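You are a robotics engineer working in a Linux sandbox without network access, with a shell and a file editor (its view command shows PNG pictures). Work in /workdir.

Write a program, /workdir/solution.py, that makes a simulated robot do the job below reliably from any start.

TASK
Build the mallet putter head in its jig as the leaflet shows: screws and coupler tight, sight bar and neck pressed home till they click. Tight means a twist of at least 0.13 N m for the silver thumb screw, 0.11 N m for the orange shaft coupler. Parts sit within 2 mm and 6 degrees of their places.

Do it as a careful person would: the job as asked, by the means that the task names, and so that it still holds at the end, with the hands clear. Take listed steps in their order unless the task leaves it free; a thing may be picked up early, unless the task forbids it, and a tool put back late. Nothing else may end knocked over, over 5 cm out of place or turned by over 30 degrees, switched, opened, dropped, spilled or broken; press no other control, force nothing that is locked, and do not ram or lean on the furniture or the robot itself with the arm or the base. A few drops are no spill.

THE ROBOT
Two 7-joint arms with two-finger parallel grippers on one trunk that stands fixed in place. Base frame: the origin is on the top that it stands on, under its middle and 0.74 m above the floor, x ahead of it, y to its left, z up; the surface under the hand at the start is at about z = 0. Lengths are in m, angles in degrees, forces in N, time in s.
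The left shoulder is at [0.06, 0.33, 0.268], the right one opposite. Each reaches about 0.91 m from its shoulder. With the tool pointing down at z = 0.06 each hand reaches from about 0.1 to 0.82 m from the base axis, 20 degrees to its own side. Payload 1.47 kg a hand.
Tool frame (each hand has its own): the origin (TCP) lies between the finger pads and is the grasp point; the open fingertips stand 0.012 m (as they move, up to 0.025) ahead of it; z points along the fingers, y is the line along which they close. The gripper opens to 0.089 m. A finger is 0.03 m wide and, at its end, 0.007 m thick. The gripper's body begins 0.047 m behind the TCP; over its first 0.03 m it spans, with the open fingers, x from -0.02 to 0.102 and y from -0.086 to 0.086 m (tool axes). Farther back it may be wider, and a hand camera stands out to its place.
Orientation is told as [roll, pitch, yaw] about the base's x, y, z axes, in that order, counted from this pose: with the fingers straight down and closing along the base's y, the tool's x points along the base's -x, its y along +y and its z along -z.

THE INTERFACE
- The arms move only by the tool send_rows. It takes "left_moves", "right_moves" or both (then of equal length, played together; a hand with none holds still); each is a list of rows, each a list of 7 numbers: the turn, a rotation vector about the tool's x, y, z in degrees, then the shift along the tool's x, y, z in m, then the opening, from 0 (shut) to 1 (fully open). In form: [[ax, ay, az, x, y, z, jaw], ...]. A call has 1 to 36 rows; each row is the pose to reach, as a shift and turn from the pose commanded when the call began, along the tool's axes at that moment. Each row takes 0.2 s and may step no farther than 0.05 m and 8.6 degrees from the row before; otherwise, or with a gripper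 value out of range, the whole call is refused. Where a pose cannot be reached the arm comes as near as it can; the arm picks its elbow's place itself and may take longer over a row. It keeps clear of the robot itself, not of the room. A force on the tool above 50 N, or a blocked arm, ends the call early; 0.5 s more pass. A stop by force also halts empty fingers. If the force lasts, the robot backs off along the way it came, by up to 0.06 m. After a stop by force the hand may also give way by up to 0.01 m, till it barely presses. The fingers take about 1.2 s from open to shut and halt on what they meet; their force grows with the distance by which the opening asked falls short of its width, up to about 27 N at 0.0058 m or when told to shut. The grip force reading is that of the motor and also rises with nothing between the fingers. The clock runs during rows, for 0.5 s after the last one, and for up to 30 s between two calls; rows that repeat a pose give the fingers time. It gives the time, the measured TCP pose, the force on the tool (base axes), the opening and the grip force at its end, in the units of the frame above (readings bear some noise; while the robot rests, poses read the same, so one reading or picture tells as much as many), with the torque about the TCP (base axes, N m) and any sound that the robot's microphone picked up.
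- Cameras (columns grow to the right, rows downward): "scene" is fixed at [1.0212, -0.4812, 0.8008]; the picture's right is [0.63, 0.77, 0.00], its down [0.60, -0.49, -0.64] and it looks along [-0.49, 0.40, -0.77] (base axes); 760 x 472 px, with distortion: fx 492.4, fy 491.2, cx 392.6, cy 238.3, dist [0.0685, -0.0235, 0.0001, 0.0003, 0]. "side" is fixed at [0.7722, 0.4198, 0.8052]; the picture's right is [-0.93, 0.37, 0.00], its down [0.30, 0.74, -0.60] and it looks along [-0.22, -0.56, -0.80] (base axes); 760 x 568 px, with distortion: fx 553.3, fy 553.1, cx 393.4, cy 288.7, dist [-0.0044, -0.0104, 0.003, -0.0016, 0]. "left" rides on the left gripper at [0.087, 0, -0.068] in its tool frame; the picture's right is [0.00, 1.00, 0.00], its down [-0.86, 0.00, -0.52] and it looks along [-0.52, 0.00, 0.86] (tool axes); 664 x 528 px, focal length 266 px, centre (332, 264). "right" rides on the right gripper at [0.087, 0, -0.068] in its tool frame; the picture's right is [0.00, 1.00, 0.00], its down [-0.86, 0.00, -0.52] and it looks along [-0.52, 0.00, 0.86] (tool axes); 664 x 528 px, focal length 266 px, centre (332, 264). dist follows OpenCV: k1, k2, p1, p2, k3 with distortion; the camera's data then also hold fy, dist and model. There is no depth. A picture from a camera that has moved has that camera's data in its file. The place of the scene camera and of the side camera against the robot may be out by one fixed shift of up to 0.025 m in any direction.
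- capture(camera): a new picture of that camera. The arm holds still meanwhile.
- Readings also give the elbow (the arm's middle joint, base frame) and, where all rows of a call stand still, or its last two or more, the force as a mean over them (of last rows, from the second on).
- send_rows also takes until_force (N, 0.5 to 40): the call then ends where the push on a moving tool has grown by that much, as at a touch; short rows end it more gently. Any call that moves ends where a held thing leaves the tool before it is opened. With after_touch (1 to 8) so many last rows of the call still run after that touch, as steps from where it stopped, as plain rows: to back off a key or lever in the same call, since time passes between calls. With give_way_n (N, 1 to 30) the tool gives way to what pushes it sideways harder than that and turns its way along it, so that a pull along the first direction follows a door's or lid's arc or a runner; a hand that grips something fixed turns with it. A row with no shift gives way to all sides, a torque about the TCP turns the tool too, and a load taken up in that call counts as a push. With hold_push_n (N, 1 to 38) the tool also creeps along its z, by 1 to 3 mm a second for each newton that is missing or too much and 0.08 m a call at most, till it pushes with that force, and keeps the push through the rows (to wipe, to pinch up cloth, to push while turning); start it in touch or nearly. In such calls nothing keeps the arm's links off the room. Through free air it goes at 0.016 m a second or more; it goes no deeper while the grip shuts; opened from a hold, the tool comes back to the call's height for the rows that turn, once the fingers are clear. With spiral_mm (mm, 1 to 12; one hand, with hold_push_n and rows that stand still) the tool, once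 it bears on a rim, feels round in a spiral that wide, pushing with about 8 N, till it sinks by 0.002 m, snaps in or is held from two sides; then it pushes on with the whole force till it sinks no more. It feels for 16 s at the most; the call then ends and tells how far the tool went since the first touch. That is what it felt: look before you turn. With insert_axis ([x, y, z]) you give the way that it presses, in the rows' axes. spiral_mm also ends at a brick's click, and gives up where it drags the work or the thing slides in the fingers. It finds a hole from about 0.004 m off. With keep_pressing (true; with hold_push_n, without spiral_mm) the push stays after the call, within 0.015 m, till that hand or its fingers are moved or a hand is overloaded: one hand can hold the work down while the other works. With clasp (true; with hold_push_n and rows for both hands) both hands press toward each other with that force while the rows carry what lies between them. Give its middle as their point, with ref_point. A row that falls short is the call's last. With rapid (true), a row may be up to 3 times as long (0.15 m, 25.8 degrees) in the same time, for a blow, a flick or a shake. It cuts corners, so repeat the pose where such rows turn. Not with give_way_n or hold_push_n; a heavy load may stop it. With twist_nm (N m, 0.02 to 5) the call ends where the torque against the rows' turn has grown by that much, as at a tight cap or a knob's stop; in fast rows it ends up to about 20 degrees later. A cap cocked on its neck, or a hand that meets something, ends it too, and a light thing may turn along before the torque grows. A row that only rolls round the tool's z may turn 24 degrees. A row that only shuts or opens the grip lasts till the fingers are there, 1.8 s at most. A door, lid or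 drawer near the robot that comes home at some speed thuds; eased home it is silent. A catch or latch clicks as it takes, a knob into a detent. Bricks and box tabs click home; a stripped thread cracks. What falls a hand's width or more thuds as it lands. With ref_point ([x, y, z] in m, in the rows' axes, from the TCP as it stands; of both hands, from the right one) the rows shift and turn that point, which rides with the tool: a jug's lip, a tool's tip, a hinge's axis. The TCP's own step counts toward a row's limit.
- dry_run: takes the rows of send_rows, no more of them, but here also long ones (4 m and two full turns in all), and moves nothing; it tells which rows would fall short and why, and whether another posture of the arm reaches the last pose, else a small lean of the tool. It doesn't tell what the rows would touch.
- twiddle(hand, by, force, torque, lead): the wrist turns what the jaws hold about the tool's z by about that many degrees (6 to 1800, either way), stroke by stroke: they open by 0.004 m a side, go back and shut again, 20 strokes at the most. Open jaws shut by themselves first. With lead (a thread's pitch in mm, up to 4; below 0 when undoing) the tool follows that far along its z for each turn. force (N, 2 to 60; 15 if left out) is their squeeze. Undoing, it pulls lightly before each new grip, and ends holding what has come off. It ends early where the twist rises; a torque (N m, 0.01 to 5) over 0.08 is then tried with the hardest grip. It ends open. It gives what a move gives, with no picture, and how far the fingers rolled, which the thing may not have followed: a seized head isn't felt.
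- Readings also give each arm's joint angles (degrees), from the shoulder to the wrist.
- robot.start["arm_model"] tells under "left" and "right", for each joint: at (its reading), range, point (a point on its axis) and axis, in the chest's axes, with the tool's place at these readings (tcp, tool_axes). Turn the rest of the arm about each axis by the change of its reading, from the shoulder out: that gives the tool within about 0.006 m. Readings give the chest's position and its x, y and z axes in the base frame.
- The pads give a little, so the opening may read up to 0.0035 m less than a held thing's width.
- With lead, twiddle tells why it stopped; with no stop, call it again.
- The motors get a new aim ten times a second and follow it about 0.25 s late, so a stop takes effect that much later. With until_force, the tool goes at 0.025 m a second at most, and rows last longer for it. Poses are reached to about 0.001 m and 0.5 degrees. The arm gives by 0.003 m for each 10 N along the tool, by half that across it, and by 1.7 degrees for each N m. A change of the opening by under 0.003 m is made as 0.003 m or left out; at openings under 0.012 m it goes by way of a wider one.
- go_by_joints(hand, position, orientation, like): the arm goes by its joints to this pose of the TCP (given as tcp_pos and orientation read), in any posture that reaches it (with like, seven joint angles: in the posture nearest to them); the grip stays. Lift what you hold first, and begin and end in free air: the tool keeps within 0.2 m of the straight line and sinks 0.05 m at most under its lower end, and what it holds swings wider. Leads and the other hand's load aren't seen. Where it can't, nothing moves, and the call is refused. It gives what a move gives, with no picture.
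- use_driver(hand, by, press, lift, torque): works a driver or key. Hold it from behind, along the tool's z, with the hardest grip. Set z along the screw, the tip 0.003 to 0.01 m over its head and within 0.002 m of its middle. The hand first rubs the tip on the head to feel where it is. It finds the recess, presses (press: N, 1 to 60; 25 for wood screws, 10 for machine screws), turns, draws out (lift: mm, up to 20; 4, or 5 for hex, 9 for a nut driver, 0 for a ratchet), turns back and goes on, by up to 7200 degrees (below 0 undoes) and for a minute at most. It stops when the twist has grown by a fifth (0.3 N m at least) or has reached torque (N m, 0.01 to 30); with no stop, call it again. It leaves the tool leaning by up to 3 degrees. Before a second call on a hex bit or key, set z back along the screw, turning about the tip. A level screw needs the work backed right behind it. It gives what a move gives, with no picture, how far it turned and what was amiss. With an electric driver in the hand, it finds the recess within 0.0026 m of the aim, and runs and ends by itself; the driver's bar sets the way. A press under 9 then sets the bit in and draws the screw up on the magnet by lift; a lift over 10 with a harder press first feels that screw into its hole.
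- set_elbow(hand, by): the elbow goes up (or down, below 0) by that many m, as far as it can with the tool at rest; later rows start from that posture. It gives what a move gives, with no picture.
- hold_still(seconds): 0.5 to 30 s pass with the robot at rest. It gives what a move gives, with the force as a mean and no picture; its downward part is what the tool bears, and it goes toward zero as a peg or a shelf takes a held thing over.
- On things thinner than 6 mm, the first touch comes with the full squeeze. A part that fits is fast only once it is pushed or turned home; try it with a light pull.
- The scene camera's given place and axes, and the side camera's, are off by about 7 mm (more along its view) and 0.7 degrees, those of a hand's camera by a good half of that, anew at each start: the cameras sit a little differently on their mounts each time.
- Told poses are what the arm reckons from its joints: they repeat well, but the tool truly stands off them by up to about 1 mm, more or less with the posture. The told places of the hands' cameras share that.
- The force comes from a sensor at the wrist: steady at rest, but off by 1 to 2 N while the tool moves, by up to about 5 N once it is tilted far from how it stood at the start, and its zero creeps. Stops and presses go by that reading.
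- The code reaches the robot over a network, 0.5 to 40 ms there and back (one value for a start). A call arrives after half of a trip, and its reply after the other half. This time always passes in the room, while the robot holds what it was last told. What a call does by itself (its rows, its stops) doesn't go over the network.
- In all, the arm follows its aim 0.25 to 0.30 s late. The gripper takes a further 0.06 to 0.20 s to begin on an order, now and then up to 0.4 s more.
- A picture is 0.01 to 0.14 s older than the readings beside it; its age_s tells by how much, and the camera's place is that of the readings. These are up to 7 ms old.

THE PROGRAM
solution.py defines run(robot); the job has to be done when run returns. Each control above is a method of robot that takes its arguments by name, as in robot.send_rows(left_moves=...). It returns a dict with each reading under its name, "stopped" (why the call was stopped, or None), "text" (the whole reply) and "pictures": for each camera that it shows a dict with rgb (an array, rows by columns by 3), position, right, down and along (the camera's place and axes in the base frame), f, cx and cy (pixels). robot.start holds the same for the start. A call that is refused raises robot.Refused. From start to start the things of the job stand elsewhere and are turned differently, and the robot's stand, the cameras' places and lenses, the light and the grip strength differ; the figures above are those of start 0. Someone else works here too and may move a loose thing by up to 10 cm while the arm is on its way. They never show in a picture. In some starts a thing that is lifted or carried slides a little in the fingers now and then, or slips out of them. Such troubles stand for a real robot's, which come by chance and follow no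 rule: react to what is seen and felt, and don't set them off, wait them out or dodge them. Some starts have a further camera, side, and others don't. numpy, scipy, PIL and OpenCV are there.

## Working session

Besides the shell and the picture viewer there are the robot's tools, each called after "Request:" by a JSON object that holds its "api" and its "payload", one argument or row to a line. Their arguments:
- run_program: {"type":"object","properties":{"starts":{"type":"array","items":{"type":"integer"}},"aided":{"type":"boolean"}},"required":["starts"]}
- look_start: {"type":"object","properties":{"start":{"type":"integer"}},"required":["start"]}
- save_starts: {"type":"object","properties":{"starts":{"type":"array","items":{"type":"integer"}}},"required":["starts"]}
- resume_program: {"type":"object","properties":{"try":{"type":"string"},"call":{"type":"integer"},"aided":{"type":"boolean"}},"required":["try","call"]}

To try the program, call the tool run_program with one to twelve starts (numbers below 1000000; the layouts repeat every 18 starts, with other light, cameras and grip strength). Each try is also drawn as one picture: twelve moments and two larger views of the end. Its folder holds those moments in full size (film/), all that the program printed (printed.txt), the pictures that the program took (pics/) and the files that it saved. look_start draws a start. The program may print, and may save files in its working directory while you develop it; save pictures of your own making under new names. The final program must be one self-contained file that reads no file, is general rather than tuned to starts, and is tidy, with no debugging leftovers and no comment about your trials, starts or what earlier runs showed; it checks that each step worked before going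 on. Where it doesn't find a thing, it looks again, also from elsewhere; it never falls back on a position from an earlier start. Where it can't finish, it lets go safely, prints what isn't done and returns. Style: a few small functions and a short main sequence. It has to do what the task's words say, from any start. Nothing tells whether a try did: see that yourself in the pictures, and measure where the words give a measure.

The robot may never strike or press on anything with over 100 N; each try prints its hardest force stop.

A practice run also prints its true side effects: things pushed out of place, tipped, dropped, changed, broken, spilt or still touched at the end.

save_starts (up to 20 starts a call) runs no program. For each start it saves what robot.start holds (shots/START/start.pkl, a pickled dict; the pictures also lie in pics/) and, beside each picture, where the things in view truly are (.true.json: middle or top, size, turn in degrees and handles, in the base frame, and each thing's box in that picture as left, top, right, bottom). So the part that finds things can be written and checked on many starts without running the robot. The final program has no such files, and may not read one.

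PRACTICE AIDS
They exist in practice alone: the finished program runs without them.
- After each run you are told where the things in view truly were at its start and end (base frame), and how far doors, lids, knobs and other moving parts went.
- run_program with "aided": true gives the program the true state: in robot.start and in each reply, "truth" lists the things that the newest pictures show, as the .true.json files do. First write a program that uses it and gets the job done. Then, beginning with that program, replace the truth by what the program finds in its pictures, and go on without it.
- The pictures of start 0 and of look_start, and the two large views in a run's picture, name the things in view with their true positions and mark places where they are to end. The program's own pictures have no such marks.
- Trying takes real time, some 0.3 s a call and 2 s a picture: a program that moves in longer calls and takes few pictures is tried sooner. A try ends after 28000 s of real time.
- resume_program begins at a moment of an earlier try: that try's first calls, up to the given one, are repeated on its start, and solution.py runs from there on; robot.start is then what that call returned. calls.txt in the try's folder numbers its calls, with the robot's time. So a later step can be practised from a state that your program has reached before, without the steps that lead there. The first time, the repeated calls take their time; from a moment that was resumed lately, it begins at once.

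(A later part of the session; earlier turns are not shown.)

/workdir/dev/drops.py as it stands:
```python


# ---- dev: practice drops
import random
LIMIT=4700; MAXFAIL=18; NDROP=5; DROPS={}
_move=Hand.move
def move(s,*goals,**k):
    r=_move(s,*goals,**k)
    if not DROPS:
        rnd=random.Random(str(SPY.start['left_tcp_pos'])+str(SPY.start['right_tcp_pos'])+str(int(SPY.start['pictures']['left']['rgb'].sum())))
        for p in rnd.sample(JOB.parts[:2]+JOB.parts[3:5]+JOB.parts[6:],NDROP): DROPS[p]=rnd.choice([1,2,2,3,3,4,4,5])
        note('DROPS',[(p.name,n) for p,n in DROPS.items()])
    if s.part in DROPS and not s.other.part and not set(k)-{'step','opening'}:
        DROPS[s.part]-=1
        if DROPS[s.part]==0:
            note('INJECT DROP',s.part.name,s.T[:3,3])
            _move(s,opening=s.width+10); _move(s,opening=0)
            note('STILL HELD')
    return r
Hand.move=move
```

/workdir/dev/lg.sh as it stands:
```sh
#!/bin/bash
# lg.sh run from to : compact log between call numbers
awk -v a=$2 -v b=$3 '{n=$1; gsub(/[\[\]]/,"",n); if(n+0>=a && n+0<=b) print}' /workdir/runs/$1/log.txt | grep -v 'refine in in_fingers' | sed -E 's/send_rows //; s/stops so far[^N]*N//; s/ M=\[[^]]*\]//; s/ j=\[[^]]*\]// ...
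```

Request:
{"api": "run_program", "payload": {
  "starts": [36,37,38,39,40,41,42,43,44,45,46,47],
  "aided": true
}}

```text
start 36: the program ran to its end; ended at 2103 s after 946 calls; force stops 0; side effects: none; picture: runs/018_start36/film.png
truly, at the start (base frame, m): gold putter weight middle [0.637, -0.423, 0.017], turned -144.0 degrees; gold putter weight middle [0.597, -0.428, 0.017], turned -12.0 degrees; blue putter weight middle [0.572, -0.28, 0.017], turned 167.0 degrees; blue putter weight middle [0.535, -0.424, 0.017], turned -112.0 degrees; white face insert middle [0.617, -0.274, 0.017], turned 91.0 degrees; red damper strip middle [0.499, -0.451, 0.017], turned -82.0 degrees; green crown plate middle [0.492, -0.19, 0.02], turned 31.0 degrees; black ferrule middle [0.486, 0.22, 0.018], turned -176.0 degrees; silver thumb screw middle [0.624, 0.211, 0.019], turned 130.0 degrees; silver thumb screw middle [0.532, 0.067, 0.019], turned 38.0 degrees; white sight bar middle [0.576, 0.14, 0.015], turned -86.0 degrees; gray putter neck middle [0.517, 0.165, 0.05], turned 90.0 degrees; orange shaft coupler middle [0.671, 0.238, 0.009], turned 160.0 degrees; putter leaflet middle [0.245, -0.021, 0.133], turned 103.0 degrees; putter neck board middle [0.55, 0.165, 0.012], turned 90.0 degrees; mallet head middle [0.527, -0.06, 0.023], turned 90.0 degrees
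truly, at the end (base frame, m): gold putter weight middle [0.542, -0.101, 0.023], turned -148.0 degrees; gold putter weight middle [0.542, -0.021, 0.023], turned -16.0 degrees; blue putter weight middle [0.499, -0.044, 0.023], turned -156.0 degrees; blue putter weight middle [0.499, -0.078, 0.023], turned -159.0 degrees; white face insert middle [0.566, -0.061, 0.023], turned 90.0 degrees; red damper strip middle [0.556, -0.061, 0.023], turned -90.0 degrees; green crown plate middle [0.527, -0.061, 0.038], turned 89.0 degrees; black ferrule middle [0.573, -0.018, 0.078], turned -156.0 degrees; silver thumb screw middle [0.517, -0.096, 0.039], turned 128.0 degrees; silver thumb screw middle [0.517, -0.026, 0.039], turned -65.0 degrees; white sight bar middle [0.524, -0.061, 0.041], turned -91.0 degrees; gray putter neck middle [0.568, -0.018, 0.058], turned 90.0 degrees; orange shaft coupler middle [0.671, 0.238, 0.009], turned 160.0 degrees; putter neck board middle [0.55, 0.165, 0.012], turned 90.0 degrees; putter weight board middle [0.561, -0.32, 0.008], turned 91.0 degrees; mallet head middle [0.527, -0.061, 0.023], turned 90.0 degrees
[70] t=103.9 the face insert slipped out of the fingers
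[180] t=265.3 the blue weight is no longer where it was
[243] t=360.2 the gold weight slipped out of the fingers
[269] t=452.3 there was no room to take hold of the gold weight
[342] t=542.3 the crown slipped out of the fingers
[551] t=1205.3 the ferrule slipped out of the fingers
[631] t=1367.9 the ferrule is no longer where it was
[726] t=1582.7 the ferrule is no longer where it was
[821] t=1806.3 the ferrule is no longer where it was
[916] t=2046.2 the ferrule is no longer where it was
dev limit

start 37: the program ran to its end; ended at 873 s after 400 calls; force stops 0; side effects: none; picture: runs/018_start37/film.png
truly, at the start (base frame, m): gold putter weight middle [0.535, -0.288, 0.017], turned -112.0 degrees; gold putter weight middle [0.659, -0.198, 0.008], turned 85.0 degrees; blue putter weight middle [0.629, -0.16, 0.017], turned 157.0 degrees; blue putter weight middle [0.455, -0.228, 0.008], turned 99.0 degrees; white face insert middle [0.604, -0.29, 0.017], turned -2.0 degrees; red damper strip middle [0.484, -0.044, 0.017], turned 138.0 degrees; green crown plate middle [0.613, -0.083, 0.019], turned 0.0 degrees; black ferrule middle [0.485, 0.412, 0.018], turned -150.0 degrees; silver thumb screw middle [0.569, 0.363, 0.019], turned 31.0 degrees; silver thumb screw middle [0.49, 0.214, 0.019], turned 35.0 degrees; white sight bar middle [0.664, 0.212, 0.006], turned -158.0 degrees; gray putter neck middle [0.517, 0.315, 0.05], turned 90.0 degrees; orange shaft coupler middle [0.531, 0.282, 0.019], turned 110.0 degrees; putter leaflet middle [0.26, -0.008, 0.133], turned 81.0 degrees; mallet head middle [0.527, 0.09, 0.023], turned 90.0 degrees; putter weight board middle [0.55, -0.17, 0.008], turned 90.0 degrees
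truly, at the end (base frame, m): gold putter weight middle [0.535, -0.288, 0.017], turned -112.0 degrees; gold putter weight middle [0.659, -0.198, 0.008], turned 85.0 degrees; blue putter weight middle [0.629, -0.16, 0.017], turned 157.0 degrees; blue putter weight middle [0.455, -0.228, 0.008], turned 99.0 degrees; white face insert middle [0.567, 0.09, 0.023], turned 90.0 degrees; red damper strip middle [0.557, 0.09, 0.023], turned -89.0 degrees; green crown plate middle [0.613, -0.083, 0.019], turned 0.0 degrees; black ferrule middle [0.485, 0.412, 0.018], turned -150.0 degrees; silver thumb screw middle [0.569, 0.363, 0.019], turned 31.0 degrees; silver thumb screw middle [0.49, 0.214, 0.019], turned 35.0 degrees; white sight bar middle [0.664, 0.212, 0.006], turned -158.0 degrees; gray putter neck middle [0.517, 0.315, 0.05], turned 90.0 degrees; orange shaft coupler middle [0.531, 0.282, 0.019], turned 110.0 degrees; putter weight board middle [0.55, -0.17, 0.008], turned 90.0 degrees; putter neck board middle [0.55, 0.315, 0.012], turned 90.0 degrees; putter leaflet middle [0.26, -0.008, 0.133], turned 81.0 degrees
[71] t=109.2 the face insert slipped out of the fingers
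[151] t=231.6 the damper slipped out of the fingers
[173] t=267.7 the damper is no longer where it was
[229] t=422.1 the fingers missed the damper
[285] t=582.3 the fingers missed the damper
[311] t=653.6 there was no room to take hold of the damper
[333] t=706.5 the damper is no longer where it was
[355] t=760.6 the damper is no longer where it was
[377] t=814.3 the damper is no longer where it was
[399] t=868.1 the damper is no longer where it was
Stopped, as the damper is no longer where it was. Not done: damper, blue weight, blue weight, gold weight, gold weight, crown, thumb screw, thumb screw, sight bar, neck, ferrule, coupler

start 38: the program ran to its end; ended at 1626 s after 750 calls; force stops 0; side effects: none; picture: runs/018_start38/film.png
truly, at the start (base frame, m): gold putter weight middle [0.562, -0.299, 0.017], turned 64.0 degrees; gold putter weight middle [0.502, -0.293, 0.017], turned 154.0 degrees; blue putter weight middle [0.459, -0.317, 0.008], turned -101.0 degrees; blue putter weight middle [0.618, -0.291, 0.017], turned -23.0 degrees; white face insert middle [0.585, -0.099, 0.017], turned -102.0 degrees; red damper strip middle [0.48, -0.029, 0.008], turned 2.0 degrees; green crown plate middle [0.513, -0.113, 0.023], turned 92.0 degrees; black ferrule middle [0.483, 0.217, 0.018], turned 7.0 degrees; silver thumb screw middle [0.535, 0.358, 0.019], turned -41.0 degrees; silver thumb screw middle [0.503, 0.191, 0.01], turned 56.0 degrees; white sight bar middle [0.498, 0.408, 0.015], turned 70.0 degrees; gray putter neck middle [0.52, 0.311, 0.05], turned 89.0 degrees; orange shaft coupler middle [0.497, 0.364, 0.019], turned -99.0 degrees; putter leaflet middle [0.241, 0.073, 0.133], turned 91.0 degrees; putter weight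 board middle [0.547, -0.179, 0.008], turned 92.0 degrees; mallet head middle [0.527, 0.09, 0.023], turned 90.0 degrees
truly, at the end (base frame, m): gold putter weight middle [0.542, 0.13, 0.023], turned 61.0 degrees; gold putter weight middle [0.541, 0.05, 0.023], turned 71.0 degrees; blue putter weight middle [0.499, 0.107, 0.023], turned -80.0 degrees; blue putter weight middle [0.498, 0.073, 0.023], turned -70.0 degrees; white face insert middle [0.566, 0.09, 0.023], turned 89.0 degrees; red damper strip middle [0.556, 0.09, 0.023], turned -91.0 degrees; green crown plate middle [0.527, 0.09, 0.038], turned 89.0 degrees; black ferrule middle [0.573, 0.133, 0.078], turned 12.0 degrees; silver thumb screw middle [0.517, 0.125, 0.039], turned -50.0 degrees; silver thumb screw middle [0.516, 0.055, 0.039], turned 129.0 degrees; white sight bar middle [0.524, 0.09, 0.041], turned 89.0 degrees; gray putter neck middle [0.568, 0.133, 0.058], turned 90.0 degrees; orange shaft coupler middle [0.573, 0.133, 0.104], turned -14.0 degrees; putter weight board middle [0.547, -0.179, 0.008], turned 92.0 degrees; putter neck board middle [0.554, 0.31, 0.012], turned 89.0 degrees
[71] t=115.3 the face insert slipped out of the fingers
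[219] t=333.4 the gold weight slipped out of the fingers
[306] t=442.0 the crown slipped out of the fingers
[358] t=542.5 the fingers missed the thumb screw
[383] t=592.5 the fingers missed the thumb screw
[412] t=656.8 the thumb screw slipped out of the fingers
[588] t=1244.6 the neck slipped out of the fingers
[616] t=1291.9 the right hand did not get where it was to go

start 39: the program ran to its end; ended at 2240 s after 1056 calls; force stops 0; side effects: none; picture: runs/018_start39/film.png
truly, at the start (base frame, m): gold putter weight middle [0.456, -0.27, 0.008], turned 36.0 degrees; gold putter weight middle [0.474, -0.341, 0.017], turned 52.0 degrees; blue putter weight middle [0.526, -0.326, 0.017], turned -38.0 degrees; blue putter weight middle [0.676, -0.231, 0.008], turned 59.0 degrees; white face insert middle [0.613, -0.374, 0.008], turned -27.0 degrees; red damper strip middle [0.622, -0.306, 0.017], turned -167.0 degrees; green crown plate middle [0.503, -0.142, 0.023], turned -120.0 degrees; black ferrule middle [0.593, 0.351, 0.018], turned 27.0 degrees; silver thumb screw middle [0.487, 0.172, 0.019], turned -47.0 degrees; silver thumb screw middle [0.619, 0.2, 0.019], turned 102.0 degrees; white sight bar middle [0.493, 0.375, 0.006], turned -82.0 degrees; gray putter neck middle [0.506, 0.246, 0.05], turned 98.0 degrees; orange shaft coupler middle [0.59, 0.159, 0.019], turned 142.0 degrees; putter leaflet middle [0.261, 0.069, 0.133], turned 100.0 degrees; mallet head middle [0.527, 0.04, 0.023], turned 90.0 degrees; putter jig middle [0.53, 0.04, 0.01], turned 90.0 degrees
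truly, at the end (base frame, m): gold putter weight middle [0.542, 0.08, 0.023], turned 45.0 degrees; gold putter weight middle [0.542, 0.0, 0.023], turned 42.0 degrees; blue putter weight middle [0.499, 0.058, 0.023], turned 18.0 degrees; blue putter weight middle [0.499, 0.023, 0.023], turned 5.0 degrees; white face insert middle [0.566, 0.04, 0.023], turned 90.0 degrees; red damper strip middle [0.556, 0.04, 0.023], turned 90.0 degrees; green crown plate middle [0.527, 0.04, 0.038], turned 90.0 degrees; black ferrule middle [0.574, 0.082, 0.078], turned 21.0 degrees; silver thumb screw middle [0.517, 0.005, 0.039], turned -111.0 degrees; silver thumb screw middle [0.517, 0.075, 0.039], turned 57.0 degrees; white sight bar middle [0.524, 0.04, 0.041], turned -90.0 degrees; gray putter neck middle [0.568, 0.083, 0.058], turned 90.0 degrees; orange shaft coupler middle [0.589, 0.163, 0.018], turned 114.0 degrees; putter weight board middle [0.558, -0.216, 0.008], turned 90.0 degrees; putter neck board middle [0.539, 0.253, 0.012], turned 98.0 degrees; putter leaflet middle [0.274, 0.107, 0.133], turned 97.0 degrees
[79] t=123.7 the face insert slipped out of the fingers
[121] t=218.2 the fingers missed the face insert
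[189] t=323.3 the damper slipped out of the fingers
[216] t=368.6 there was no room to take hold of the damper
[242] t=417.9 there was no room to take hold of the damper
[268] t=466.5 there was no room to take hold of the damper
[295] t=518.7 there was no room to take hold of the damper
[321] t=568.6 there was no room to take hold of the damper
[347] t=611.5 there was no room to take hold of the damper
[500] t=818.0 the gold weight slipped out of the fingers
[707] t=1279.9 the thumb screw did not get tight
[715] t=1291.5 the thumb screw is not in its seat
[807] t=1593.1 the thumb screw slipped out of the fingers
[965] t=2014.1 the ferrule slipped out of the fingers
[1055] t=2213.8 the ferrule cannot be found
Stopped, as the ferrule cannot be found. Not done: ferrule, coupler

start 40: the program ran to its end; ended at 1683 s after 759 calls; force stops 0; side effects: none; picture: runs/018_start40/film.png
truly, at the start (base frame, m): gold putter weight middle [0.435, -0.18, 0.008], turned -66.0 degrees; gold putter weight middle [0.631, -0.148, 0.017], turned -93.0 degrees; blue putter weight middle [0.648, -0.181, 0.008], turned 67.0 degrees; blue putter weight middle [0.6, -0.246, 0.017], turned 163.0 degrees; white face insert middle [0.613, -0.081, 0.017], turned 88.0 degrees; red damper strip middle [0.518, -0.246, 0.017], turned -139.0 degrees; green crown plate middle [0.501, 0.0, 0.021], turned -100.0 degrees; black ferrule middle [0.585, 0.379, 0.018], turned 70.0 degrees; silver thumb screw middle [0.566, 0.238, 0.007], turned -124.0 degrees; silver thumb screw middle [0.574, 0.498, 0.007], turned -66.0 degrees; white sight bar middle [0.608, 0.344, 0.015], turned 80.0 degrees; gray putter neck middle [0.537, 0.361, 0.05], turned 80.0 degrees;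 orange shaft coupler middle [0.524, 0.326, 0.019], turned 25.0 degrees; putter leaflet middle [0.247, 0.101, 0.133], turned 87.0 degrees; mallet head middle [0.527, 0.14, 0.023], turned 90.0 degrees; putter jig middle [0.53, 0.14, 0.01], turned 90.0 degrees
truly, at the end (base frame, m): gold putter weight middle [0.542, 0.1, 0.023], turned -61.0 degrees; gold putter weight middle [0.543, 0.18, 0.023], turned -101.0 degrees; blue putter weight middle [0.499, 0.157, 0.023], turned 72.0 degrees; blue putter weight middle [0.499, 0.123, 0.023], turned 109.0 degrees; white face insert middle [0.566, 0.14, 0.023], turned 90.0 degrees; red damper strip middle [0.556, 0.14, 0.023], turned 90.0 degrees; green crown plate middle [0.527, 0.14, 0.038], turned 89.0 degrees; black ferrule middle [0.508, 0.144, 0.056], turned 54.0 degrees; silver thumb screw middle [0.517, 0.105, 0.039], turned 77.0 degrees; silver thumb screw middle [0.517, 0.175, 0.039], turned 115.0 degrees; white sight bar middle [0.524, 0.14, 0.041], turned 89.0 degrees; gray putter neck middle [0.568, 0.182, 0.058], turned 90.0 degrees; orange shaft coupler middle [0.523, 0.329, 0.018], turned 107.0 degrees; putter weight board middle [0.555, -0.124, 0.008], turned 88.0 degrees; putter neck board middle [0.569, 0.356, 0.012], turned 80.0 degrees
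[75] t=112.0 the face insert slipped out of the fingers
[263] t=398.6 the crown slipped out of the fingers
[342] t=534.6 the thumb screw slipped out of the fingers
[411] t=704.2 the thumb screw is no longer where it was
[580] t=1341.2 the sight bar slipped out of the fingers
[669] t=1480.8 the ferrule slipped out of the fingers
[758] t=1660.8 the ferrule cannot be found
Stopped, as the ferrule cannot be found. Not done: ferrule, coupler

start 41: the program ran to its end; ended at 1683 s after 767 calls; force stops 0; side effects: none; picture: runs/018_start41/film.png
truly, at the start (base frame, m): gold putter weight middle [0.43, -0.093, 0.017], turned 6.0 degrees; gold putter weight middle [0.57, -0.235, 0.017], turned 133.0 degrees; blue putter weight middle [0.444, -0.278, 0.008], turned 175.0 degrees; blue putter weight middle [0.422, -0.203, 0.017], turned 112.0 degrees; white face insert middle [0.613, -0.118, 0.008], turned -73.0 degrees; red damper strip middle [0.542, -0.116, 0.017], turned -90.0 degrees; green crown plate middle [0.438, 0.008, 0.021], turned -75.0 degrees; black ferrule middle [0.524, 0.474, 0.007], turned 172.0 degrees; silver thumb screw middle [0.447, 0.525, 0.01], turned 66.0 degrees; silver thumb screw middle [0.551, 0.295, 0.019], turned 32.0 degrees; white sight bar middle [0.572, 0.375, 0.015], turned -27.0 degrees; gray putter neck middle [0.465, 0.361, 0.05], turned 81.0 degrees; orange shaft coupler middle [0.475, 0.403, 0.018], turned 164.0 degrees; putter weight board middle [0.5, -0.12, 0.008], turned 90.0 degrees; putter neck board middle [0.498, 0.356, 0.012], turned 81.0 degrees; putter leaflet middle [0.226, 0.02, 0.133], turned 99.0 degrees
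truly, at the end (base frame, m): gold putter weight middle [0.492, 0.18, 0.023], turned -42.0 degrees; gold putter weight middle [0.491, 0.1, 0.023], turned 136.0 degrees; blue putter weight middle [0.449, 0.124, 0.023], turned -52.0 degrees; blue putter weight middle [0.449, 0.157, 0.023], turned -144.0 degrees; white face insert middle [0.516, 0.14, 0.023], turned 89.0 degrees; red damper strip middle [0.506, 0.14, 0.023], turned 89.0 degrees; green crown plate middle [0.477, 0.14, 0.038], turned 89.0 degrees; black ferrule middle [0.523, 0.182, 0.078], turned 111.0 degrees; silver thumb screw middle [0.467, 0.175, 0.039], turned 101.0 degrees; silver thumb screw middle [0.466, 0.106, 0.039], turned -74.0 degrees; white sight bar middle [0.474, 0.14, 0.041], turned -91.0 degrees; gray putter neck middle [0.518, 0.183, 0.058], turned 89.0 degrees; orange shaft coupler middle [0.524, 0.182, 0.104], turned 120.0 degrees; putter weight board middle [0.5, -0.12, 0.008], turned 90.0 degrees; putter neck board middle [0.497, 0.356, 0.012], turned 81.0 degrees; putter leaflet middle [0.226, 0.02, 0.133], turned 99.0 degrees
[195] t=293.3 the blue weight slipped out of the fingers
[312] t=445.6 the crown slipped out of the fingers
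[367] t=535.9 the thumb screw slipped out of the fingers
[481] t=899.8 the thumb screw slipped out of the fingers
[687] t=1409.8 the coupler slipped out of the fingers

start 42: the program ran to its end; ended at 2281 s after 952 calls; force stops 0; side effects: none; picture: runs/018_start42/film.png
truly, at the start (base frame, m): gold putter weight middle [0.574, -0.314, 0.008], turned -121.0 degrees; gold putter weight middle [0.532, -0.315, 0.008], turned -44.0 degrees; blue putter weight middle [0.574, -0.141, 0.017], turned 154.0 degrees; blue putter weight middle [0.655, -0.125, 0.008], turned -89.0 degrees; white face insert middle [0.619, -0.268, 0.017], turned 57.0 degrees; red damper strip middle [0.477, -0.202, 0.017], turned -93.0 degrees; green crown plate middle [0.459, -0.045, 0.017], turned -135.0 degrees; black ferrule middle [0.49, 0.241, 0.018], turned -13.0 degrees; silver thumb screw middle [0.587, 0.193, 0.01], turned 133.0 degrees; silver thumb screw middle [0.48, 0.405, 0.019], turned 34.0 degrees; white sight bar middle [0.616, 0.277, 0.015], turned -166.0 degrees; gray putter neck middle [0.517, 0.315, 0.05], turned 90.0 degrees; orange shaft coupler middle [0.547, 0.381, 0.018], turned -23.0 degrees; putter leaflet middle [0.246, 0.108, 0.133], turned 88.0 degrees; mallet head middle [0.527, 0.09, 0.023], turned 90.0 degrees; putter jig middle [0.53, 0.09, 0.01], turned 90.0 degrees
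truly, at the end (base frame, m): gold putter weight middle [0.543, 0.13, 0.023], turned 152.0 degrees; gold putter weight middle [0.541, 0.05, 0.023], turned -136.0 degrees; blue putter weight middle [0.499, 0.107, 0.023], turned 149.0 degrees; blue putter weight middle [0.499, 0.074, 0.023], turned 143.0 degrees; white face insert middle [0.566, 0.09, 0.023], turned 89.0 degrees; red damper strip middle [0.556, 0.09, 0.023], turned -91.0 degrees; green crown plate middle [0.527, 0.091, 0.038], turned 89.0 degrees; black ferrule middle [0.49, 0.241, 0.018], turned -13.0 degrees; silver thumb screw middle [0.516, 0.056, 0.039], turned 74.0 degrees; silver thumb screw middle [0.517, 0.126, 0.039], turned 146.0 degrees; white sight bar middle [0.523, 0.091, 0.042], turned -92.0 degrees; gray putter neck middle [0.517, 0.315, 0.05], turned 90.0 degrees; orange shaft coupler middle [0.547, 0.381, 0.018], turned -23.0 degrees; putter neck board middle [0.55, 0.315, 0.012], turned 90.0 degrees; mallet head middle [0.527, 0.09, 0.023], turned 89.0 degrees; putter jig middle [0.53, 0.09, 0.01], turned 90.0 degrees
[169] t=254.4 the blue weight is no longer where it was
[288] t=416.6 the crown slipped out of the fingers
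[352] t=522.5 the thumb screw slipped out of the fingers
[499] t=1059.0 the sight bar slipped out of the fingers
[535] t=1155.0 the sight bar is no longer where it was
[601] t=1343.6 the sight bar is no longer where it was
[667] t=1508.8 the sight bar is no longer where it was
[747] t=1716.1 the sight bar is no longer where it was
[784] t=1818.2 the sight bar is no longer where it was
[840] t=1978.0 the fingers missed the sight bar
[892] t=2129.2 the sight bar is no longer where it was
dev limit

start 43: the program ran to its end; ended at 1960 s after 806 calls; force stops 7, the hardest at 50 N; side effects: none; picture: runs/018_start43/film.png
truly, at the start (base frame, m): gold putter weight middle [0.626, -0.185, 0.017], turned 38.0 degrees; gold putter weight middle [0.455, -0.23, 0.008], turned 59.0 degrees; blue putter weight middle [0.53, -0.251, 0.017], turned 139.0 degrees; blue putter weight middle [0.629, -0.084, 0.017], turned -20.0 degrees; white face insert middle [0.645, -0.025, 0.015], turned -159.0 degrees; red damper strip middle [0.647, -0.254, 0.014], turned -19.0 degrees; green crown plate middle [0.458, -0.027, 0.017], turned -162.0 degrees; black ferrule middle [0.462, 0.354, 0.007], turned 82.0 degrees; silver thumb screw middle [0.585, 0.451, 0.019], turned -59.0 degrees; silver thumb screw middle [0.478, 0.425, 0.019], turned 34.0 degrees; white sight bar middle [0.586, 0.39, 0.015], turned -30.0 degrees; gray putter neck middle [0.518, 0.364, 0.05], turned 90.0 degrees; orange shaft coupler middle [0.509, 0.257, 0.014], turned -61.0 degrees; putter leaflet middle [0.258, 0.196, 0.133], turned 92.0 degrees; putter neck board middle [0.551, 0.364, 0.012], turned 90.0 degrees; mallet head middle [0.527, 0.14, 0.023], turned 90.0 degrees
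truly, at the end (base frame, m): gold putter weight middle [0.542, 0.181, 0.023], turned 46.0 degrees; gold putter weight middle [0.542, 0.1, 0.023], turned 69.0 degrees; blue putter weight middle [0.499, 0.124, 0.023], turned 87.0 degrees; blue putter weight middle [0.499, 0.158, 0.023], turned 13.0 degrees; white face insert middle [0.566, 0.14, 0.023], turned 90.0 degrees; red damper strip middle [0.555, 0.14, 0.023], turned -90.0 degrees; green crown plate middle [0.527, 0.141, 0.038], turned 89.0 degrees; black ferrule middle [0.462, 0.354, 0.007], turned 82.0 degrees; silver thumb screw middle [0.516, 0.106, 0.039], turned 121.0 degrees; silver thumb screw middle [0.517, 0.176, 0.039], turned 138.0 degrees; white sight bar middle [0.524, 0.141, 0.042], turned -91.0 degrees; gray putter neck middle [0.518, 0.364, 0.05], turned 90.0 degrees; orange shaft coupler middle [0.509, 0.257, 0.014], turned -62.0 degrees; putter weight board middle [0.55, -0.12, 0.008], turned 90.0 degrees; putter neck board middle [0.551, 0.364, 0.012], turned 90.0 degrees; putter leaflet middle [0.227, 0.336, 0.133], turned 101.0 degrees
[102] t=152.0 the damper slipped out of the fingers
[128] t=198.7 there was no room to take hold of the damper
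[154] t=243.0 there was no room to take hold of the damper
[181] t=289.4 there was no room to take hold of the damper
[324] t=521.6 the gold weight slipped out of the fingers
[590] t=1366.7 the sight bar slipped out of the fingers
[657] t=1554.8 the sight bar is no longer where it was
[724] t=1716.8 the sight bar is no longer where it was
[787] t=1910.0 the right hand was stopped
[790] t=1919.0 the right hand was stopped
[793] t=1927.6 the right hand was stopped
[796] t=1936.3 the right hand was stopped
[800] t=1946.2 the right hand was stopped
[804] t=1956.0 the right hand was stopped
Stopped, as the right hand was stopped. Not done: sight bar, neck, ferrule, coupler

start 44: the program ran to its end; ended at 1653 s after 705 calls; force stops 0; side effects: none; picture: runs/018_start44/film.png
truly, at the start (base frame, m): gold putter weight middle [0.621, -0.323, 0.017], turned 29.0 degrees; gold putter weight middle [0.467, -0.308, 0.017], turned -138.0 degrees; blue putter weight middle [0.56, -0.135, 0.017], turned 158.0 degrees; blue putter weight middle [0.526, -0.326, 0.017], turned -23.0 degrees; white face insert middle [0.569, -0.182, 0.017], turned -45.0 degrees; red damper strip middle [0.585, -0.351, 0.017], turned -94.0 degrees; green crown plate middle [0.457, -0.155, 0.017], turned 16.0 degrees; black ferrule middle [0.488, 0.202, 0.018], turned 138.0 degrees; silver thumb screw middle [0.644, 0.268, 0.007], turned -55.0 degrees; silver thumb screw middle [0.479, 0.422, 0.007], turned 54.0 degrees; white sight bar middle [0.614, 0.178, 0.015], turned -59.0 degrees; gray putter neck middle [0.517, 0.265, 0.05], turned 90.0 degrees; orange shaft coupler middle [0.475, 0.295, 0.019], turned 103.0 degrees; putter weight board middle [0.549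, -0.222, 0.008], turned 91.0 degrees; putter leaflet middle [0.26, 0.154, 0.133], turned 79.0 degrees; mallet head middle [0.527, 0.04, 0.023], turned 90.0 degrees
truly, at the end (base frame, m): gold putter weight middle [0.541, 0.0, 0.023], turned 20.0 degrees; gold putter weight middle [0.542, 0.08, 0.023], turned -134.0 degrees; blue putter weight middle [0.499, 0.058, 0.023], turned 16.0 degrees; white face insert middle [0.566, 0.04, 0.023], turned 89.0 degrees; red damper strip middle [0.556, 0.04, 0.023], turned 89.0 degrees; green crown plate middle [0.526, 0.041, 0.038], turned 89.0 degrees; black ferrule middle [0.573, 0.083, 0.078], turned 140.0 degrees; silver thumb screw middle [0.517, 0.076, 0.039], turned -13.0 degrees; silver thumb screw middle [0.516, 0.006, 0.039], turned 118.0 degrees; white sight bar middle [0.523, 0.041, 0.041], turned -91.0 degrees; gray putter neck middle [0.568, 0.083, 0.058], turned 89.0 degrees; orange shaft coupler middle [0.574, 0.083, 0.104], turned 28.0 degrees; putter weight board middle [0.549, -0.222, 0.008], turned 91.0 degrees; putter neck board middle [0.55, 0.265, 0.012], turned 90.0 degrees; putter leaflet middle [0.26, 0.154, 0.133], turned 79.0 degrees
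[71] t=113.5 the face insert slipped out of the fingers
[205] t=299.3 the blue weight slipped out of the fingers
[269] t=383.1 the gold weight slipped out of the fingers
[336] t=468.7 the crown slipped out of the fingers
[407] t=595.9 the thumb screw slipped out of the fingers

start 45: the program ran to its end; ended at 671 s after 395 calls; force stops 0; side effects: none; picture: runs/018_start45/film.png
truly, at the start (base frame, m): gold putter weight middle [0.537, -0.461, 0.017], turned 45.0 degrees; gold putter weight middle [0.452, -0.419, 0.017], turned 76.0 degrees; blue putter weight middle [0.487, -0.451, 0.017], turned 141.0 degrees; blue putter weight middle [0.384, -0.377, 0.008], turned -179.0 degrees; white face insert middle [0.591, -0.262, 0.017], turned 103.0 degrees; red damper strip middle [0.532, -0.377, 0.017], turned 81.0 degrees; green crown plate middle [0.453, -0.257, 0.023], turned -2.0 degrees; black ferrule middle [0.472, 0.208, 0.018], turned -87.0 degrees; silver thumb screw middle [0.579, 0.287, 0.014], turned 83.0 degrees; silver thumb screw middle [0.58, 0.221, 0.01], turned 76.0 degrees; white sight bar middle [0.54, 0.16, 0.015], turned 90.0 degrees; gray putter neck middle [0.467, 0.165, 0.05], turned 90.0 degrees; orange shaft coupler middle [0.533, 0.276, 0.013], turned 47.0 degrees; putter leaflet middle [0.189, 0.02, 0.133], turned 87.0 degrees; mallet head middle [0.477, -0.06, 0.023], turned 90.0 degrees; putter weight board middle [0.503, -0.329, 0.008], turned 84.0 degrees
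truly, at the end (base frame, m): gold putter weight middle [0.537, -0.461, 0.017], turned 45.0 degrees; gold putter weight middle [0.293, -0.019, 0.008], turned -54.0 degrees; blue putter weight middle [0.449, -0.079, 0.023], turned 104.0 degrees; blue putter weight middle [0.448, -0.044, 0.023], turned 2.0 degrees; white face insert middle [0.515, -0.06, 0.023], turned 91.0 degrees; red damper strip middle [0.505, -0.06, 0.023], turned -89.0 degrees; green crown plate middle [0.453, -0.257, 0.023], turned -2.0 degrees; black ferrule middle [0.472, 0.208, 0.018], turned -87.0 degrees; silver thumb screw middle [0.579, 0.287, 0.014], turned 83.0 degrees; silver thumb screw middle [0.58, 0.221, 0.01], turned 76.0 degrees; white sight bar middle [0.54, 0.16, 0.015], turned 90.0 degrees; gray putter neck middle [0.467, 0.165, 0.05], turned 90.0 degrees; orange shaft coupler middle [0.533, 0.276, 0.013], turned 47.0 degrees; putter weight board middle [0.503, -0.329, 0.008], turned 84.0 degrees; putter neck board middle [0.5, 0.165, 0.012], turned 90.0 degrees
[73] t=107.9 the face insert slipped out of the fingers
[152] t=242.9 the damper slipped out of the fingers
[244] t=378.2 the blue weight slipped out of the fingers
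[305] t=471.7 the gold weight slipped out of the fingers
[394] t=653.1 the gold weight cannot be found
Stopped, as the gold weight cannot be found. Not done: gold weight, gold weight, crown, thumb screw, thumb screw, sight bar, neck, ferrule, coupler

start 46: the program ran to its end; ended at 1838 s after 899 calls; force stops 0; side effects: none; picture: runs/018_start46/film.png
truly, at the start (base frame, m): gold putter weight middle [0.649, -0.406, 0.008], turned 112.0 degrees; gold putter weight middle [0.527, -0.463, 0.017], turned -137.0 degrees; blue putter weight middle [0.464, -0.351, 0.017], turned 98.0 degrees; blue putter weight middle [0.59, -0.454, 0.017], turned -76.0 degrees; white face insert middle [0.56, -0.29, 0.017], turned -75.0 degrees; red damper strip middle [0.641, -0.233, 0.008], turned -88.0 degrees; green crown plate middle [0.462, -0.257, 0.019], turned -39.0 degrees; black ferrule middle [0.485, 0.07, 0.018], turned -41.0 degrees; silver thumb screw middle [0.589, 0.252, 0.019], turned -16.0 degrees; silver thumb screw middle [0.577, 0.215, 0.019], turned -126.0 degrees; white sight bar middle [0.448, 0.202, 0.006], turned 173.0 degrees; gray putter neck middle [0.517, 0.165, 0.05], turned 90.0 degrees; orange shaft coupler middle [0.64, 0.224, 0.009], turned 8.0 degrees; mallet head middle [0.527, -0.06, 0.023], turned 90.0 degrees; putter jig middle [0.53, -0.06, 0.01], turned 90.0 degrees; putter neck board middle [0.55, 0.165, 0.012], turned 90.0 degrees
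truly, at the end (base frame, m): gold putter weight middle [0.541, -0.1, 0.023], turned 8.0 degrees; gold putter weight middle [0.542, -0.02, 0.023], turned -135.0 degrees; blue putter weight middle [0.498, -0.077, 0.023], turned 53.0 degrees; blue putter weight middle [0.499, -0.043, 0.023], turned -38.0 degrees; white face insert middle [0.566, -0.06, 0.023], turned 89.0 degrees; red damper strip middle [0.556, -0.06, 0.023], turned 89.0 degrees; green crown plate middle [0.527, -0.059, 0.038], turned 89.0 degrees; black ferrule middle [0.573, -0.017, 0.078], turned -112.0 degrees; silver thumb screw middle [0.516, -0.095, 0.039], turned 148.0 degrees; silver thumb screw middle [0.517, -0.025, 0.039], turned -27.0 degrees; white sight bar middle [0.523, -0.059, 0.041], turned 89.0 degrees; gray putter neck middle [0.568, -0.017, 0.058], turned 89.0 degrees; orange shaft coupler middle [0.573, -0.017, 0.104], turned 31.0 degrees; putter weight board middle [0.537, -0.33, 0.008], turned 87.0 degrees; putter neck board middle [0.55, 0.165, 0.012], turned 90.0 degrees
[69] t=103.2 the face insert slipped out of the fingers
[95] t=145.0 the fingers missed the face insert
[260] t=414.4 the fingers missed the gold weight
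[287] t=450.8 the gold weight slipped out of the fingers
[316] t=491.8 the gold weight slipped out of the fingers
[402] t=602.3 the crown slipped out of the fingers
[473] t=721.0 the thumb screw slipped out of the fingers
[501] t=773.6 the thumb screw slipped out of the fingers
[619] t=1118.2 the thumb screw slipped out of the fingers
[751] t=1485.8 the neck slipped out of the fingers
[793] t=1570.9 the ferrule slipped out of the fingers

start 47: the program ran to its end; ended at 1563 s after 701 calls; force stops 0; side effects: none; picture: runs/018_start47/film.png
truly, at the start (base frame, m): gold putter weight middle [0.664, -0.24, 0.008], turned 118.0 degrees; gold putter weight middle [0.596, -0.346, 0.017], turned 73.0 degrees; blue putter weight middle [0.644, -0.356, 0.008], turned 33.0 degrees; blue putter weight middle [0.472, -0.308, 0.017], turned 154.0 degrees; white face insert middle [0.604, -0.183, 0.017], turned 90.0 degrees; red damper strip middle [0.527, -0.343, 0.017], turned -3.0 degrees; green crown plate middle [0.484, -0.174, 0.022], turned -171.0 degrees; black ferrule middle [0.563, 0.296, 0.018], turned 169.0 degrees; silver thumb screw middle [0.554, 0.221, 0.019], turned -125.0 degrees; silver thumb screw middle [0.521, 0.292, 0.019], turned -70.0 degrees; white sight bar middle [0.47, 0.21, 0.013], turned 55.0 degrees; gray putter neck middle [0.522, 0.257, 0.05], turned 85.0 degrees; orange shaft coupler middle [0.497, 0.35, 0.019], turned -39.0 degrees; putter neck board middle [0.555, 0.254, 0.012], turned 85.0 degrees; putter leaflet middle [0.248, 0.039, 0.133], turned 90.0 degrees; mallet head middle [0.527, 0.04, 0.023], turned 90.0 degrees
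truly, at the end (base frame, m): gold putter weight middle [0.541, 0.0, 0.023], turned 25.0 degrees; gold putter weight middle [0.542, 0.08, 0.023], turned 65.0 degrees; blue putter weight middle [0.499, 0.024, 0.023], turned 16.0 degrees; blue putter weight middle [0.499, 0.057, 0.023], turned -163.0 degrees; white face insert middle [0.566, 0.04, 0.023], turned 89.0 degrees; red damper strip middle [0.556, 0.04, 0.023], turned -91.0 degrees; green crown plate middle [0.527, 0.04, 0.038], turned 89.0 degrees; black ferrule middle [0.574, 0.083, 0.078], turned 158.0 degrees; silver thumb screw middle [0.517, 0.075, 0.039], turned 141.0 degrees; silver thumb screw middle [0.516, 0.005, 0.039], turned -6.0 degrees; white sight bar middle [0.524, 0.04, 0.041], turned 89.0 degrees; gray putter neck middle [0.568, 0.083, 0.058], turned 89.0 degrees; orange shaft coupler middle [0.573, 0.083, 0.104], turned -146.0 degrees; putter weight board middle [0.548, -0.228, 0.008], turned 90.0 degrees; putter neck board middle [0.555, 0.254, 0.012], turned 85.0 degrees
[188] t=273.4 the gold weight slipped out of the fingers
[275] t=393.2 the crown slipped out of the fingers
[306] t=447.5 the crown slipped out of the fingers
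[379] t=577.8 the thumb screw slipped out of the fingers
[470] t=904.3 the thumb screw slipped out of the fingers
[600] t=1290.0 the neck slipped out of the fingers
```

```bash
cd /workdir; for s in 36 37 39 40 42 43 45; do echo "== $s"; grep -n "INJECT\|FAILED\|END" runs/018_start$s/log.txt | cut -d: -f2- | cut -c1-120; done
```

```text
== 36
[68] INJECT DROP face insert [ 616.9 -273.8   64.2]
[70] FAILED Failed('the face insert slipped out of the fingers')
[180] FAILED Failed('the blue weight is no longer where it was')
[241] INJECT DROP gold weight [ 542.3 -101.4   80.5]
[243] FAILED Failed('the gold weight slipped out of the fingers')
[269] FAILED Failed('there was no room to take hold of the gold weight')
[340] INJECT DROP crown [525.3 -61.   71.3]
[342] FAILED Failed('the crown slipped out of the fingers')
[549] INJECT DROP ferrule [572.3 -18.6 144.9]
[551] FAILED Failed('the ferrule slipped out of the fingers')
[631] FAILED Failed('the ferrule is no longer where it was')
[726] FAILED Failed('the ferrule is no longer where it was')
[821] FAILED Failed('the ferrule is no longer where it was')
[916] FAILED Failed('the ferrule is no longer where it was')
[946] END by limit
[946] END ['ferrule', 'coupler'] real 4712 rss 393
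== 37
[69] INJECT DROP face insert [605.2  29.1  79.4]
[71] FAILED Failed('the face insert slipped out of the fingers')
[149] INJECT DROP damper [555.8  89.4  80.8]
[151] FAILED Failed('the damper slipped out of the fingers')
[173] FAILED Failed('the damper is no longer where it was')
[229] FAILED Failed('the fingers missed the damper')
[285] FAILED Failed('the fingers missed the damper')
[311] FAILED Failed('there was no room to take hold of the damper')
[333] FAILED Failed('the damper is no longer where it was')
[355] FAILED Failed('the damper is no longer where it was')
[377] FAILED Failed('the damper is no longer where it was')
[399] FAILED Failed('the damper is no longer where it was')
[400] END ['damper', 'blue weight', 'blue weight', 'gold weight', 'gold weight', 'crown', 'thumb screw', 'thumb screw', 
== 39
[77] INJECT DROP face insert [529.2  40.3 233.7]
[79] FAILED Failed('the face insert slipped out of the fingers')
[121] FAILED Failed('the fingers missed the face insert')
[187] INJECT DROP damper [516.9 100.5  77.4]
[189] FAILED Failed('the damper slipped out of the fingers')
[216] FAILED Failed('there was no room to take hold of the damper')
[242] FAILED Failed('there was no room to take hold of the damper')
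[268] FAILED Failed('there was no room to take hold of the damper')
[295] FAILED Failed('there was no room to take hold of the damper')
[321] FAILED Failed('there was no room to take hold of the damper')
[347] FAILED Failed('there was no room to take hold of the damper')
[498] INJECT DROP gold weight [541.9   0.   70.8]
[500] FAILED Failed('the gold weight slipped out of the fingers')
[707] FAILED Failed('the thumb screw did not get tight')
[715] FAILED Failed('the thumb screw is not in its seat')
[805] INJECT DROP thumb screw [530.5  40.6 169.4]
[807] FAILED Failed('the thumb screw slipped out of the fingers')
[963] INJECT DROP ferrule [573.5  83.2 138.9]
[965] FAILED Failed('the ferrule slipped out of the fingers')
[1055] FAILED Lost('the ferrule cannot be found')
[1056] END ['ferrule', 'coupler'] real 4128 rss 344
== 40
[73] INJECT DROP face insert [566.4 140.   80.4]
[75] FAILED Failed('the face insert slipped out of the fingers')
[261] INJECT DROP crown [586.5 180.6  75. ]
[263] FAILED Failed('the crown slipped out of the fingers')
[340] INJECT DROP thumb screw [530.9 139.5 184.7]
[342] FAILED Failed('the thumb screw slipped out of the fingers')
[411] FAILED Failed('the thumb screw is no longer where it was')
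[578] INJECT DROP sight bar [463.3 180.2  95.6]
[580] FAILED Failed('the sight bar slipped out of the fingers')
[667] INJECT DROP ferrule [512.4 143.  141.4]
[669] FAILED Failed('the ferrule slipped out of the fingers')
[758] FAILED Lost('the ferrule cannot be found')
[759] END ['ferrule', 'coupler'] real 3474 rss 299
== 42
[169] FAILED Failed('the blue weight is no longer where it was')
[286] INJECT DROP crown [586.   50.4  78.3]
[288] FAILED Failed('the crown slipped out of the fingers')
[350] INJECT DROP thumb screw [530.5  89.4 187.6]
[352] FAILED Failed('the thumb screw slipped out of the fingers')
[497] INJECT DROP sight bar [519.8  89.5  93.1]
[499] FAILED Failed('the sight bar slipped out of the fingers')
[535] FAILED Failed('the sight bar is no longer where it was')
[601] FAILED Failed('the sight bar is no longer where it was')
[667] FAILED Failed('the sight bar is no longer where it was')
[747] FAILED Failed('the sight bar is no longer where it was')
[784] FAILED Failed('the sight bar is no longer where it was')
[840] FAILED Failed('the fingers missed the sight bar')
[892] FAILED Failed('the sight bar is no longer where it was')
[952] END by limit
[952] END ['sight bar', 'neck', 'ferrule', 'coupler'] real 4731 rss 442
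== 43
[100] INJECT DROP damper [515.6  79.3  80.3]
[102] FAILED Failed('the damper slipped out of the fingers')
[128] FAILED Failed('there was no room to take hold of the damper')
[154] FAILED Failed('there was no room to take hold of the damper')
[181] FAILED Failed('there was no room to take hold of the damper')
[322] INJECT DROP gold weight [534.   99.7  81.3]
[324] FAILED Failed('the gold weight slipped out of the fingers')
[588] INJECT DROP sight bar [530.3 140.5  93.3]
[590] FAILED Failed('the sight bar slipped out of the fingers')
[657] FAILED Failed('the sight bar is no longer where it was')
[724] FAILED Failed('the sight bar is no longer where it was')
[787] FAILED Failed('the right hand was stopped')
[790] FAILED Failed('the right hand was stopped')
[793] FAILED Failed('the right hand was stopped')
[796] FAILED Failed('the right hand was stopped')
[800] FAILED Failed('the right hand was stopped')
[804] FAILED Failed('the right hand was stopped')
[806] END ['sight bar', 'neck', 'ferrule', 'coupler'] real 4003 rss 297
== 45
[71] INJECT DROP face insert [556.4  -1.2  76.1]
[73] FAILED Failed('the face insert slipped out of the fingers')
[150] INJECT DROP damper [545.8   0.3  75.9]
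[152] FAILED Failed('the damper slipped out of the fingers')
[242] INJECT DROP blue weight [411.2 -57.5  78.4]
[244] FAILED Failed('the blue weight slipped out of the fingers')
[303] INJECT DROP gold weight [433.  -60.6  77.7]
[305] FAILED Failed('the gold weight slipped out of the fingers')
[394] FAILED Lost('the gold weight cannot be found')
[395] END ['gold weight', 'gold weight', 'crown', 'thumb screw', 'thumb screw', 'sight bar', 'neck', 'ferrule', 'coupler
```

```bash
cd /workdir; dev/lg.sh 018_start43 588 796 170 | grep -v "^ [0-9]* t=.* p=\[.* 1[23][0-9]\.[0-9 ]*\] o=" | head -70
```

```text
 588 t=1363.7 l p=[530. 141.2 93.1] o=[ -0.1 0.1 179.8] F=[-0.7 -0.1 -1.2] w=18.0/27.5 
[588] INJECT DROP sight bar [530.3 140.5 93.3]
 589 t=1365.1 l p=[529.9 141.2 93.2] o=[ -0.1 0.1 179.8] F=[-0.9 -0.2 -0.6] w=28.1/0.1 
 590 t=1366.7 l p=[529.9 141.2 93.1] o=[ -0.1 0.1 179.9] F=[-0.8 -0.1 -0.9] w=0.0/20.9 
[590] FAILED Failed('the sight bar slipped out of the fingers')
 592 t=1371.3 l p=[499.5 511.2 299.9] o=[ 0.2 -0.1 -89.9] F=[-0.7 0.2 -1.2] w=0.0/21.5 
[592] CHECKPOINT recovered t 1371.3 real 2751 cpu 184
[606] find sight bar 0.77 [368.4 156.9 24.4] tilt 145.6 yaw -41.7
[620] find sight bar 0.70 [356.8 153.8 15.1] tilt 152.2 yaw -87.4
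 621 t=1459.0 l p=[499.6 510.4 299.9] o=[ 0.1 0. -89.9] F=[-0.3 -0.5 -1.5] w=88.7/0.1 
 622 t=1460.8 go_by_joints l p=[499.4 511.4 300. ] o=[ 0.1 0. -90. ] F=[-0.7 -0.2 -1. ] w=88.7/0.1 
[636] find sight bar 0.80 [351.2 52.2 4.4] tilt 29.4 yaw -88.2
 637 t=1505.5 r p=[ 499.5 -229.3 299.8] o=[-0.1 0.2 90. ] F=[ 0.2 -0.1 -0.3] w=88.4/0.0 
[651] find sight bar 1.01 [362.1 89.9 21.5] tilt 135.5 yaw 128.8
[651] grip sight bar left 34.0 w18+8 tilt156 at[ -8.5 0. -11. ] final=False -> None
 652 t=1552.2 l p=[350.9 94.2 72.5] o=[ 0. 0. 144.8] F=[-0.9 -0.2 -1.1] w=88.7/0.0 
 654 t=1553.5 l p=[350.9 167.3 72.4] o=[ 0.1 0.1 144.8] F=[ 0.1 -0.8 -0.5] w=88.7/0.7 
 656 t=1554.8 l p=[366.2 90.2 72.4] o=[ 0. 0. 144.8] F=[-1.1 -0.3 -0.8] w=88.7/0.1 
[657] locate sight bar 0.63 [348.6 79.9 29.8] tilt 123.4 yaw -41.2 moved [-12.7 -10.2 9.3]
[657] FAILED Failed('the sight bar is no longer where it was')
 658 t=1557.3 l p=[366. 90.5 117.5] o=[ 0. 0.1 144.7] F=[-1.1 -0.3 -1. ] w=88.7/0.1 
 659 t=1561.8 l p=[499. 511.8 300.4] o=[ -0.1 0.1 -89.8] F=[-0.8 -0.3 -1.2] w=88.7/0.0 
 660 t=1563.7 go_by_joints l p=[499.7 511.3 299.9] o=[ -0.1 0.2 -89.9] F=[-0.9 0. -1. ] w=88.7/0.1 
[660] CHECKPOINT recovered t 1563.7 real 3191 cpu 343
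[674] find sight bar 0.83 [341.2 56.7 15.8] tilt 41.5 yaw 73.0
[688] find sight bar 0.84 [338.6 306.9 6.1] tilt 29.5 yaw -91.0
 689 t=1645.1 l p=[500.1 511.1 300. ] o=[ 0. 0.2 -90.2] F=[-0.8 -0.2 -1.5] w=88.7/0.1 
[703] find sight bar 0.85 [334. 20.9 6. ] tilt 32.4 yaw 87.5
 704 t=1690.0 r p=[ 500.2 -229.4 300. ] o=[ 0. 0.1 90. ] F=[-0.4 -0.2 0.3] w=88.4/0.1 
[718] find sight bar 1.21 [348.4 160.3 21.6] tilt 139.4 yaw -130.6
[718] grip sight bar left 18.5 w50+5 tilt156 at[ 0. -16.9 -9.9] final=False -> w18+8 tilt0 at[ 0. 0. 28.8] final=True
 719 t=1713.5 l p=[338.7 172.6 76. ] o=[ 0.1 0.2 138.2] F=[ 2.2 -2. 3.4] w=88.7/0.0 
 721 t=1715.2 l p=[336.4 242.4 71.7] o=[ 0.2 -0.1 137.9] F=[ 1.7 -2.3 2.5] w=89.3/1.0 
 723 t=1716.8 l p=[351.2 160.8 71.8] o=[ -0.5 -0.1 137.5] F=[-0.6 0. -1.4] w=88.7/0.1 
[724] locate sight bar 0.53 [334. 171.2 29. ] tilt 115.9 yaw 60.5 moved [-13. 12.2 9.4]
[724] FAILED Failed('the sight bar is no longer where it was')
 725 t=1719.6 l p=[350.7 160.6 117.1] o=[ -0.4 0. 137.6] F=[-0.6 0.2 -1.5] w=88.7/0.1 
 726 t=1723.8 l p=[499. 512.5 298.9] o=[ -0.1 -0.2 -89.8] F=[-0.3 -0.1 -1.5] w=88.7/0.0 
 727 t=1726.5 go_by_joints l p=[499.8 511.7 300.1] o=[ 0. -0.1 -90.1] F=[-0.8 -0.4 -1.6] w=88.7/0.1 
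[727] CHECKPOINT recovered t 1726.5 real 3561 cpu 454
[741] find sight bar 0.91 [339.7 300.3 4.5] tilt 28.0 yaw -100.6
[755] find sight bar 0.81 [346.3 329.3 5.5] tilt 26.6 yaw 80.1
 756 t=1814.1 l p=[499.5 510.4 300.6] o=[ 0.2 0.1 -90. ] F=[-1. -0.2 -2. ] w=88.7/0.1 
[770] find sight bar 0.84 [342.5 205.2 24. ] tilt 148.8 yaw 166.6
 771 t=1859.2 r p=[ 498.9 -229.1 300.2] o=[ 0. 0. 90.] F=[ 0.1 -0.1 0.2] w=88.4/0.1 
[785] find sight bar 1.14 [340.2 342.3 4.6] tilt 35.6 yaw -97.6
 786 t=1906.0 l p=[499.7 511.2 300. ] o=[ -0.1 -0.1 -89.9] F=[-1.2 0.1 -1.4] w=88.7/0.1 
[786] grip sight bar right inf None -> None
 787 t=1910.0 r p=[327.6 320.2 93.2] o=[ 1.3 -1. 89.9] F=[ 2.3 -0.8 1.3] w=88.7/0.0 the left upper arm leant on something, up to 16 N stopped in row 16 : the force on the
[787] FAILED Failed('the right hand was stopped')
 789 t=1915.4 r p=[ 496.9 -231.1 299.1] o=[-0.6 -0.2 90. ] F=[ 0.3 -0.2 0.6] w=88.4/0.1 
[789] CHECKPOINT recovered t 1915.4 real 3953 cpu 600
[789] grip sight bar right inf None -> None
 790 t=1919.0 r p=[335. 255.4 106.5] o=[ 0.3 -0.3 89.7] F=[ 1.8 -0.2 1.2] w=88.7/0.1 the left upper arm leant on something, up to 11 N stopped in row 15 : the force on th
[790] FAILED Failed('the right hand was stopped')
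 791 t=1920.6 r p=[334.6 254.8 151.6] o=[ 0.2 -0.3 89.7] F=[ 0.2 -0.4 0.5] w=88.4/0.0 
 792 t=1923.8 r p=[ 498. -230.2 300.4] o=[-0.2 -0.1 89.8] F=[ 0.3 -0.3 0.4] w=88.4/0.2 
[792] CHECKPOINT recovered t 1923.8 real 3963 cpu 600
[792] grip sight bar right inf None -> None
 793 t=1927.6 r p=[328.6 295.9 96.7] o=[ 1.4 -0.8 90.3] F=[ 1.3 -0.8 2. ] w=88.7/0.0 the left upper arm leant on something, up to 16 N stopped in row 16 : the force on th
[793] FAILED Failed('the right hand was stopped')
 794 t=1929.0 r p=[329.7 294.3 141.3] o=[ 0.8 -0.8 90.1] F=[ 0.3 -0.3 0.3] w=88.4/0.0 
 795 t=1932.5 r p=[ 499.1 -229.1 302.2] o=[ 0.1 0. 90. ] F=[ 0.1 -0.2 0.5] w=88.4/0.2 
[795] CHECKPOINT recovered t 1932.5 real 3973 cpu 600
[795] grip sight bar right inf None -> None
 796 t=1936.3 r p=[331. 305.7 90.7] o=[ 0.9 -0.7 89.8] F=[2.3 0. 0. ] w=88.4/0.0 the left upper arm leant on something, up to 18 N stopped in row 16 : the force on the to
[796] FAILED Failed('the right hand was stopped')
```

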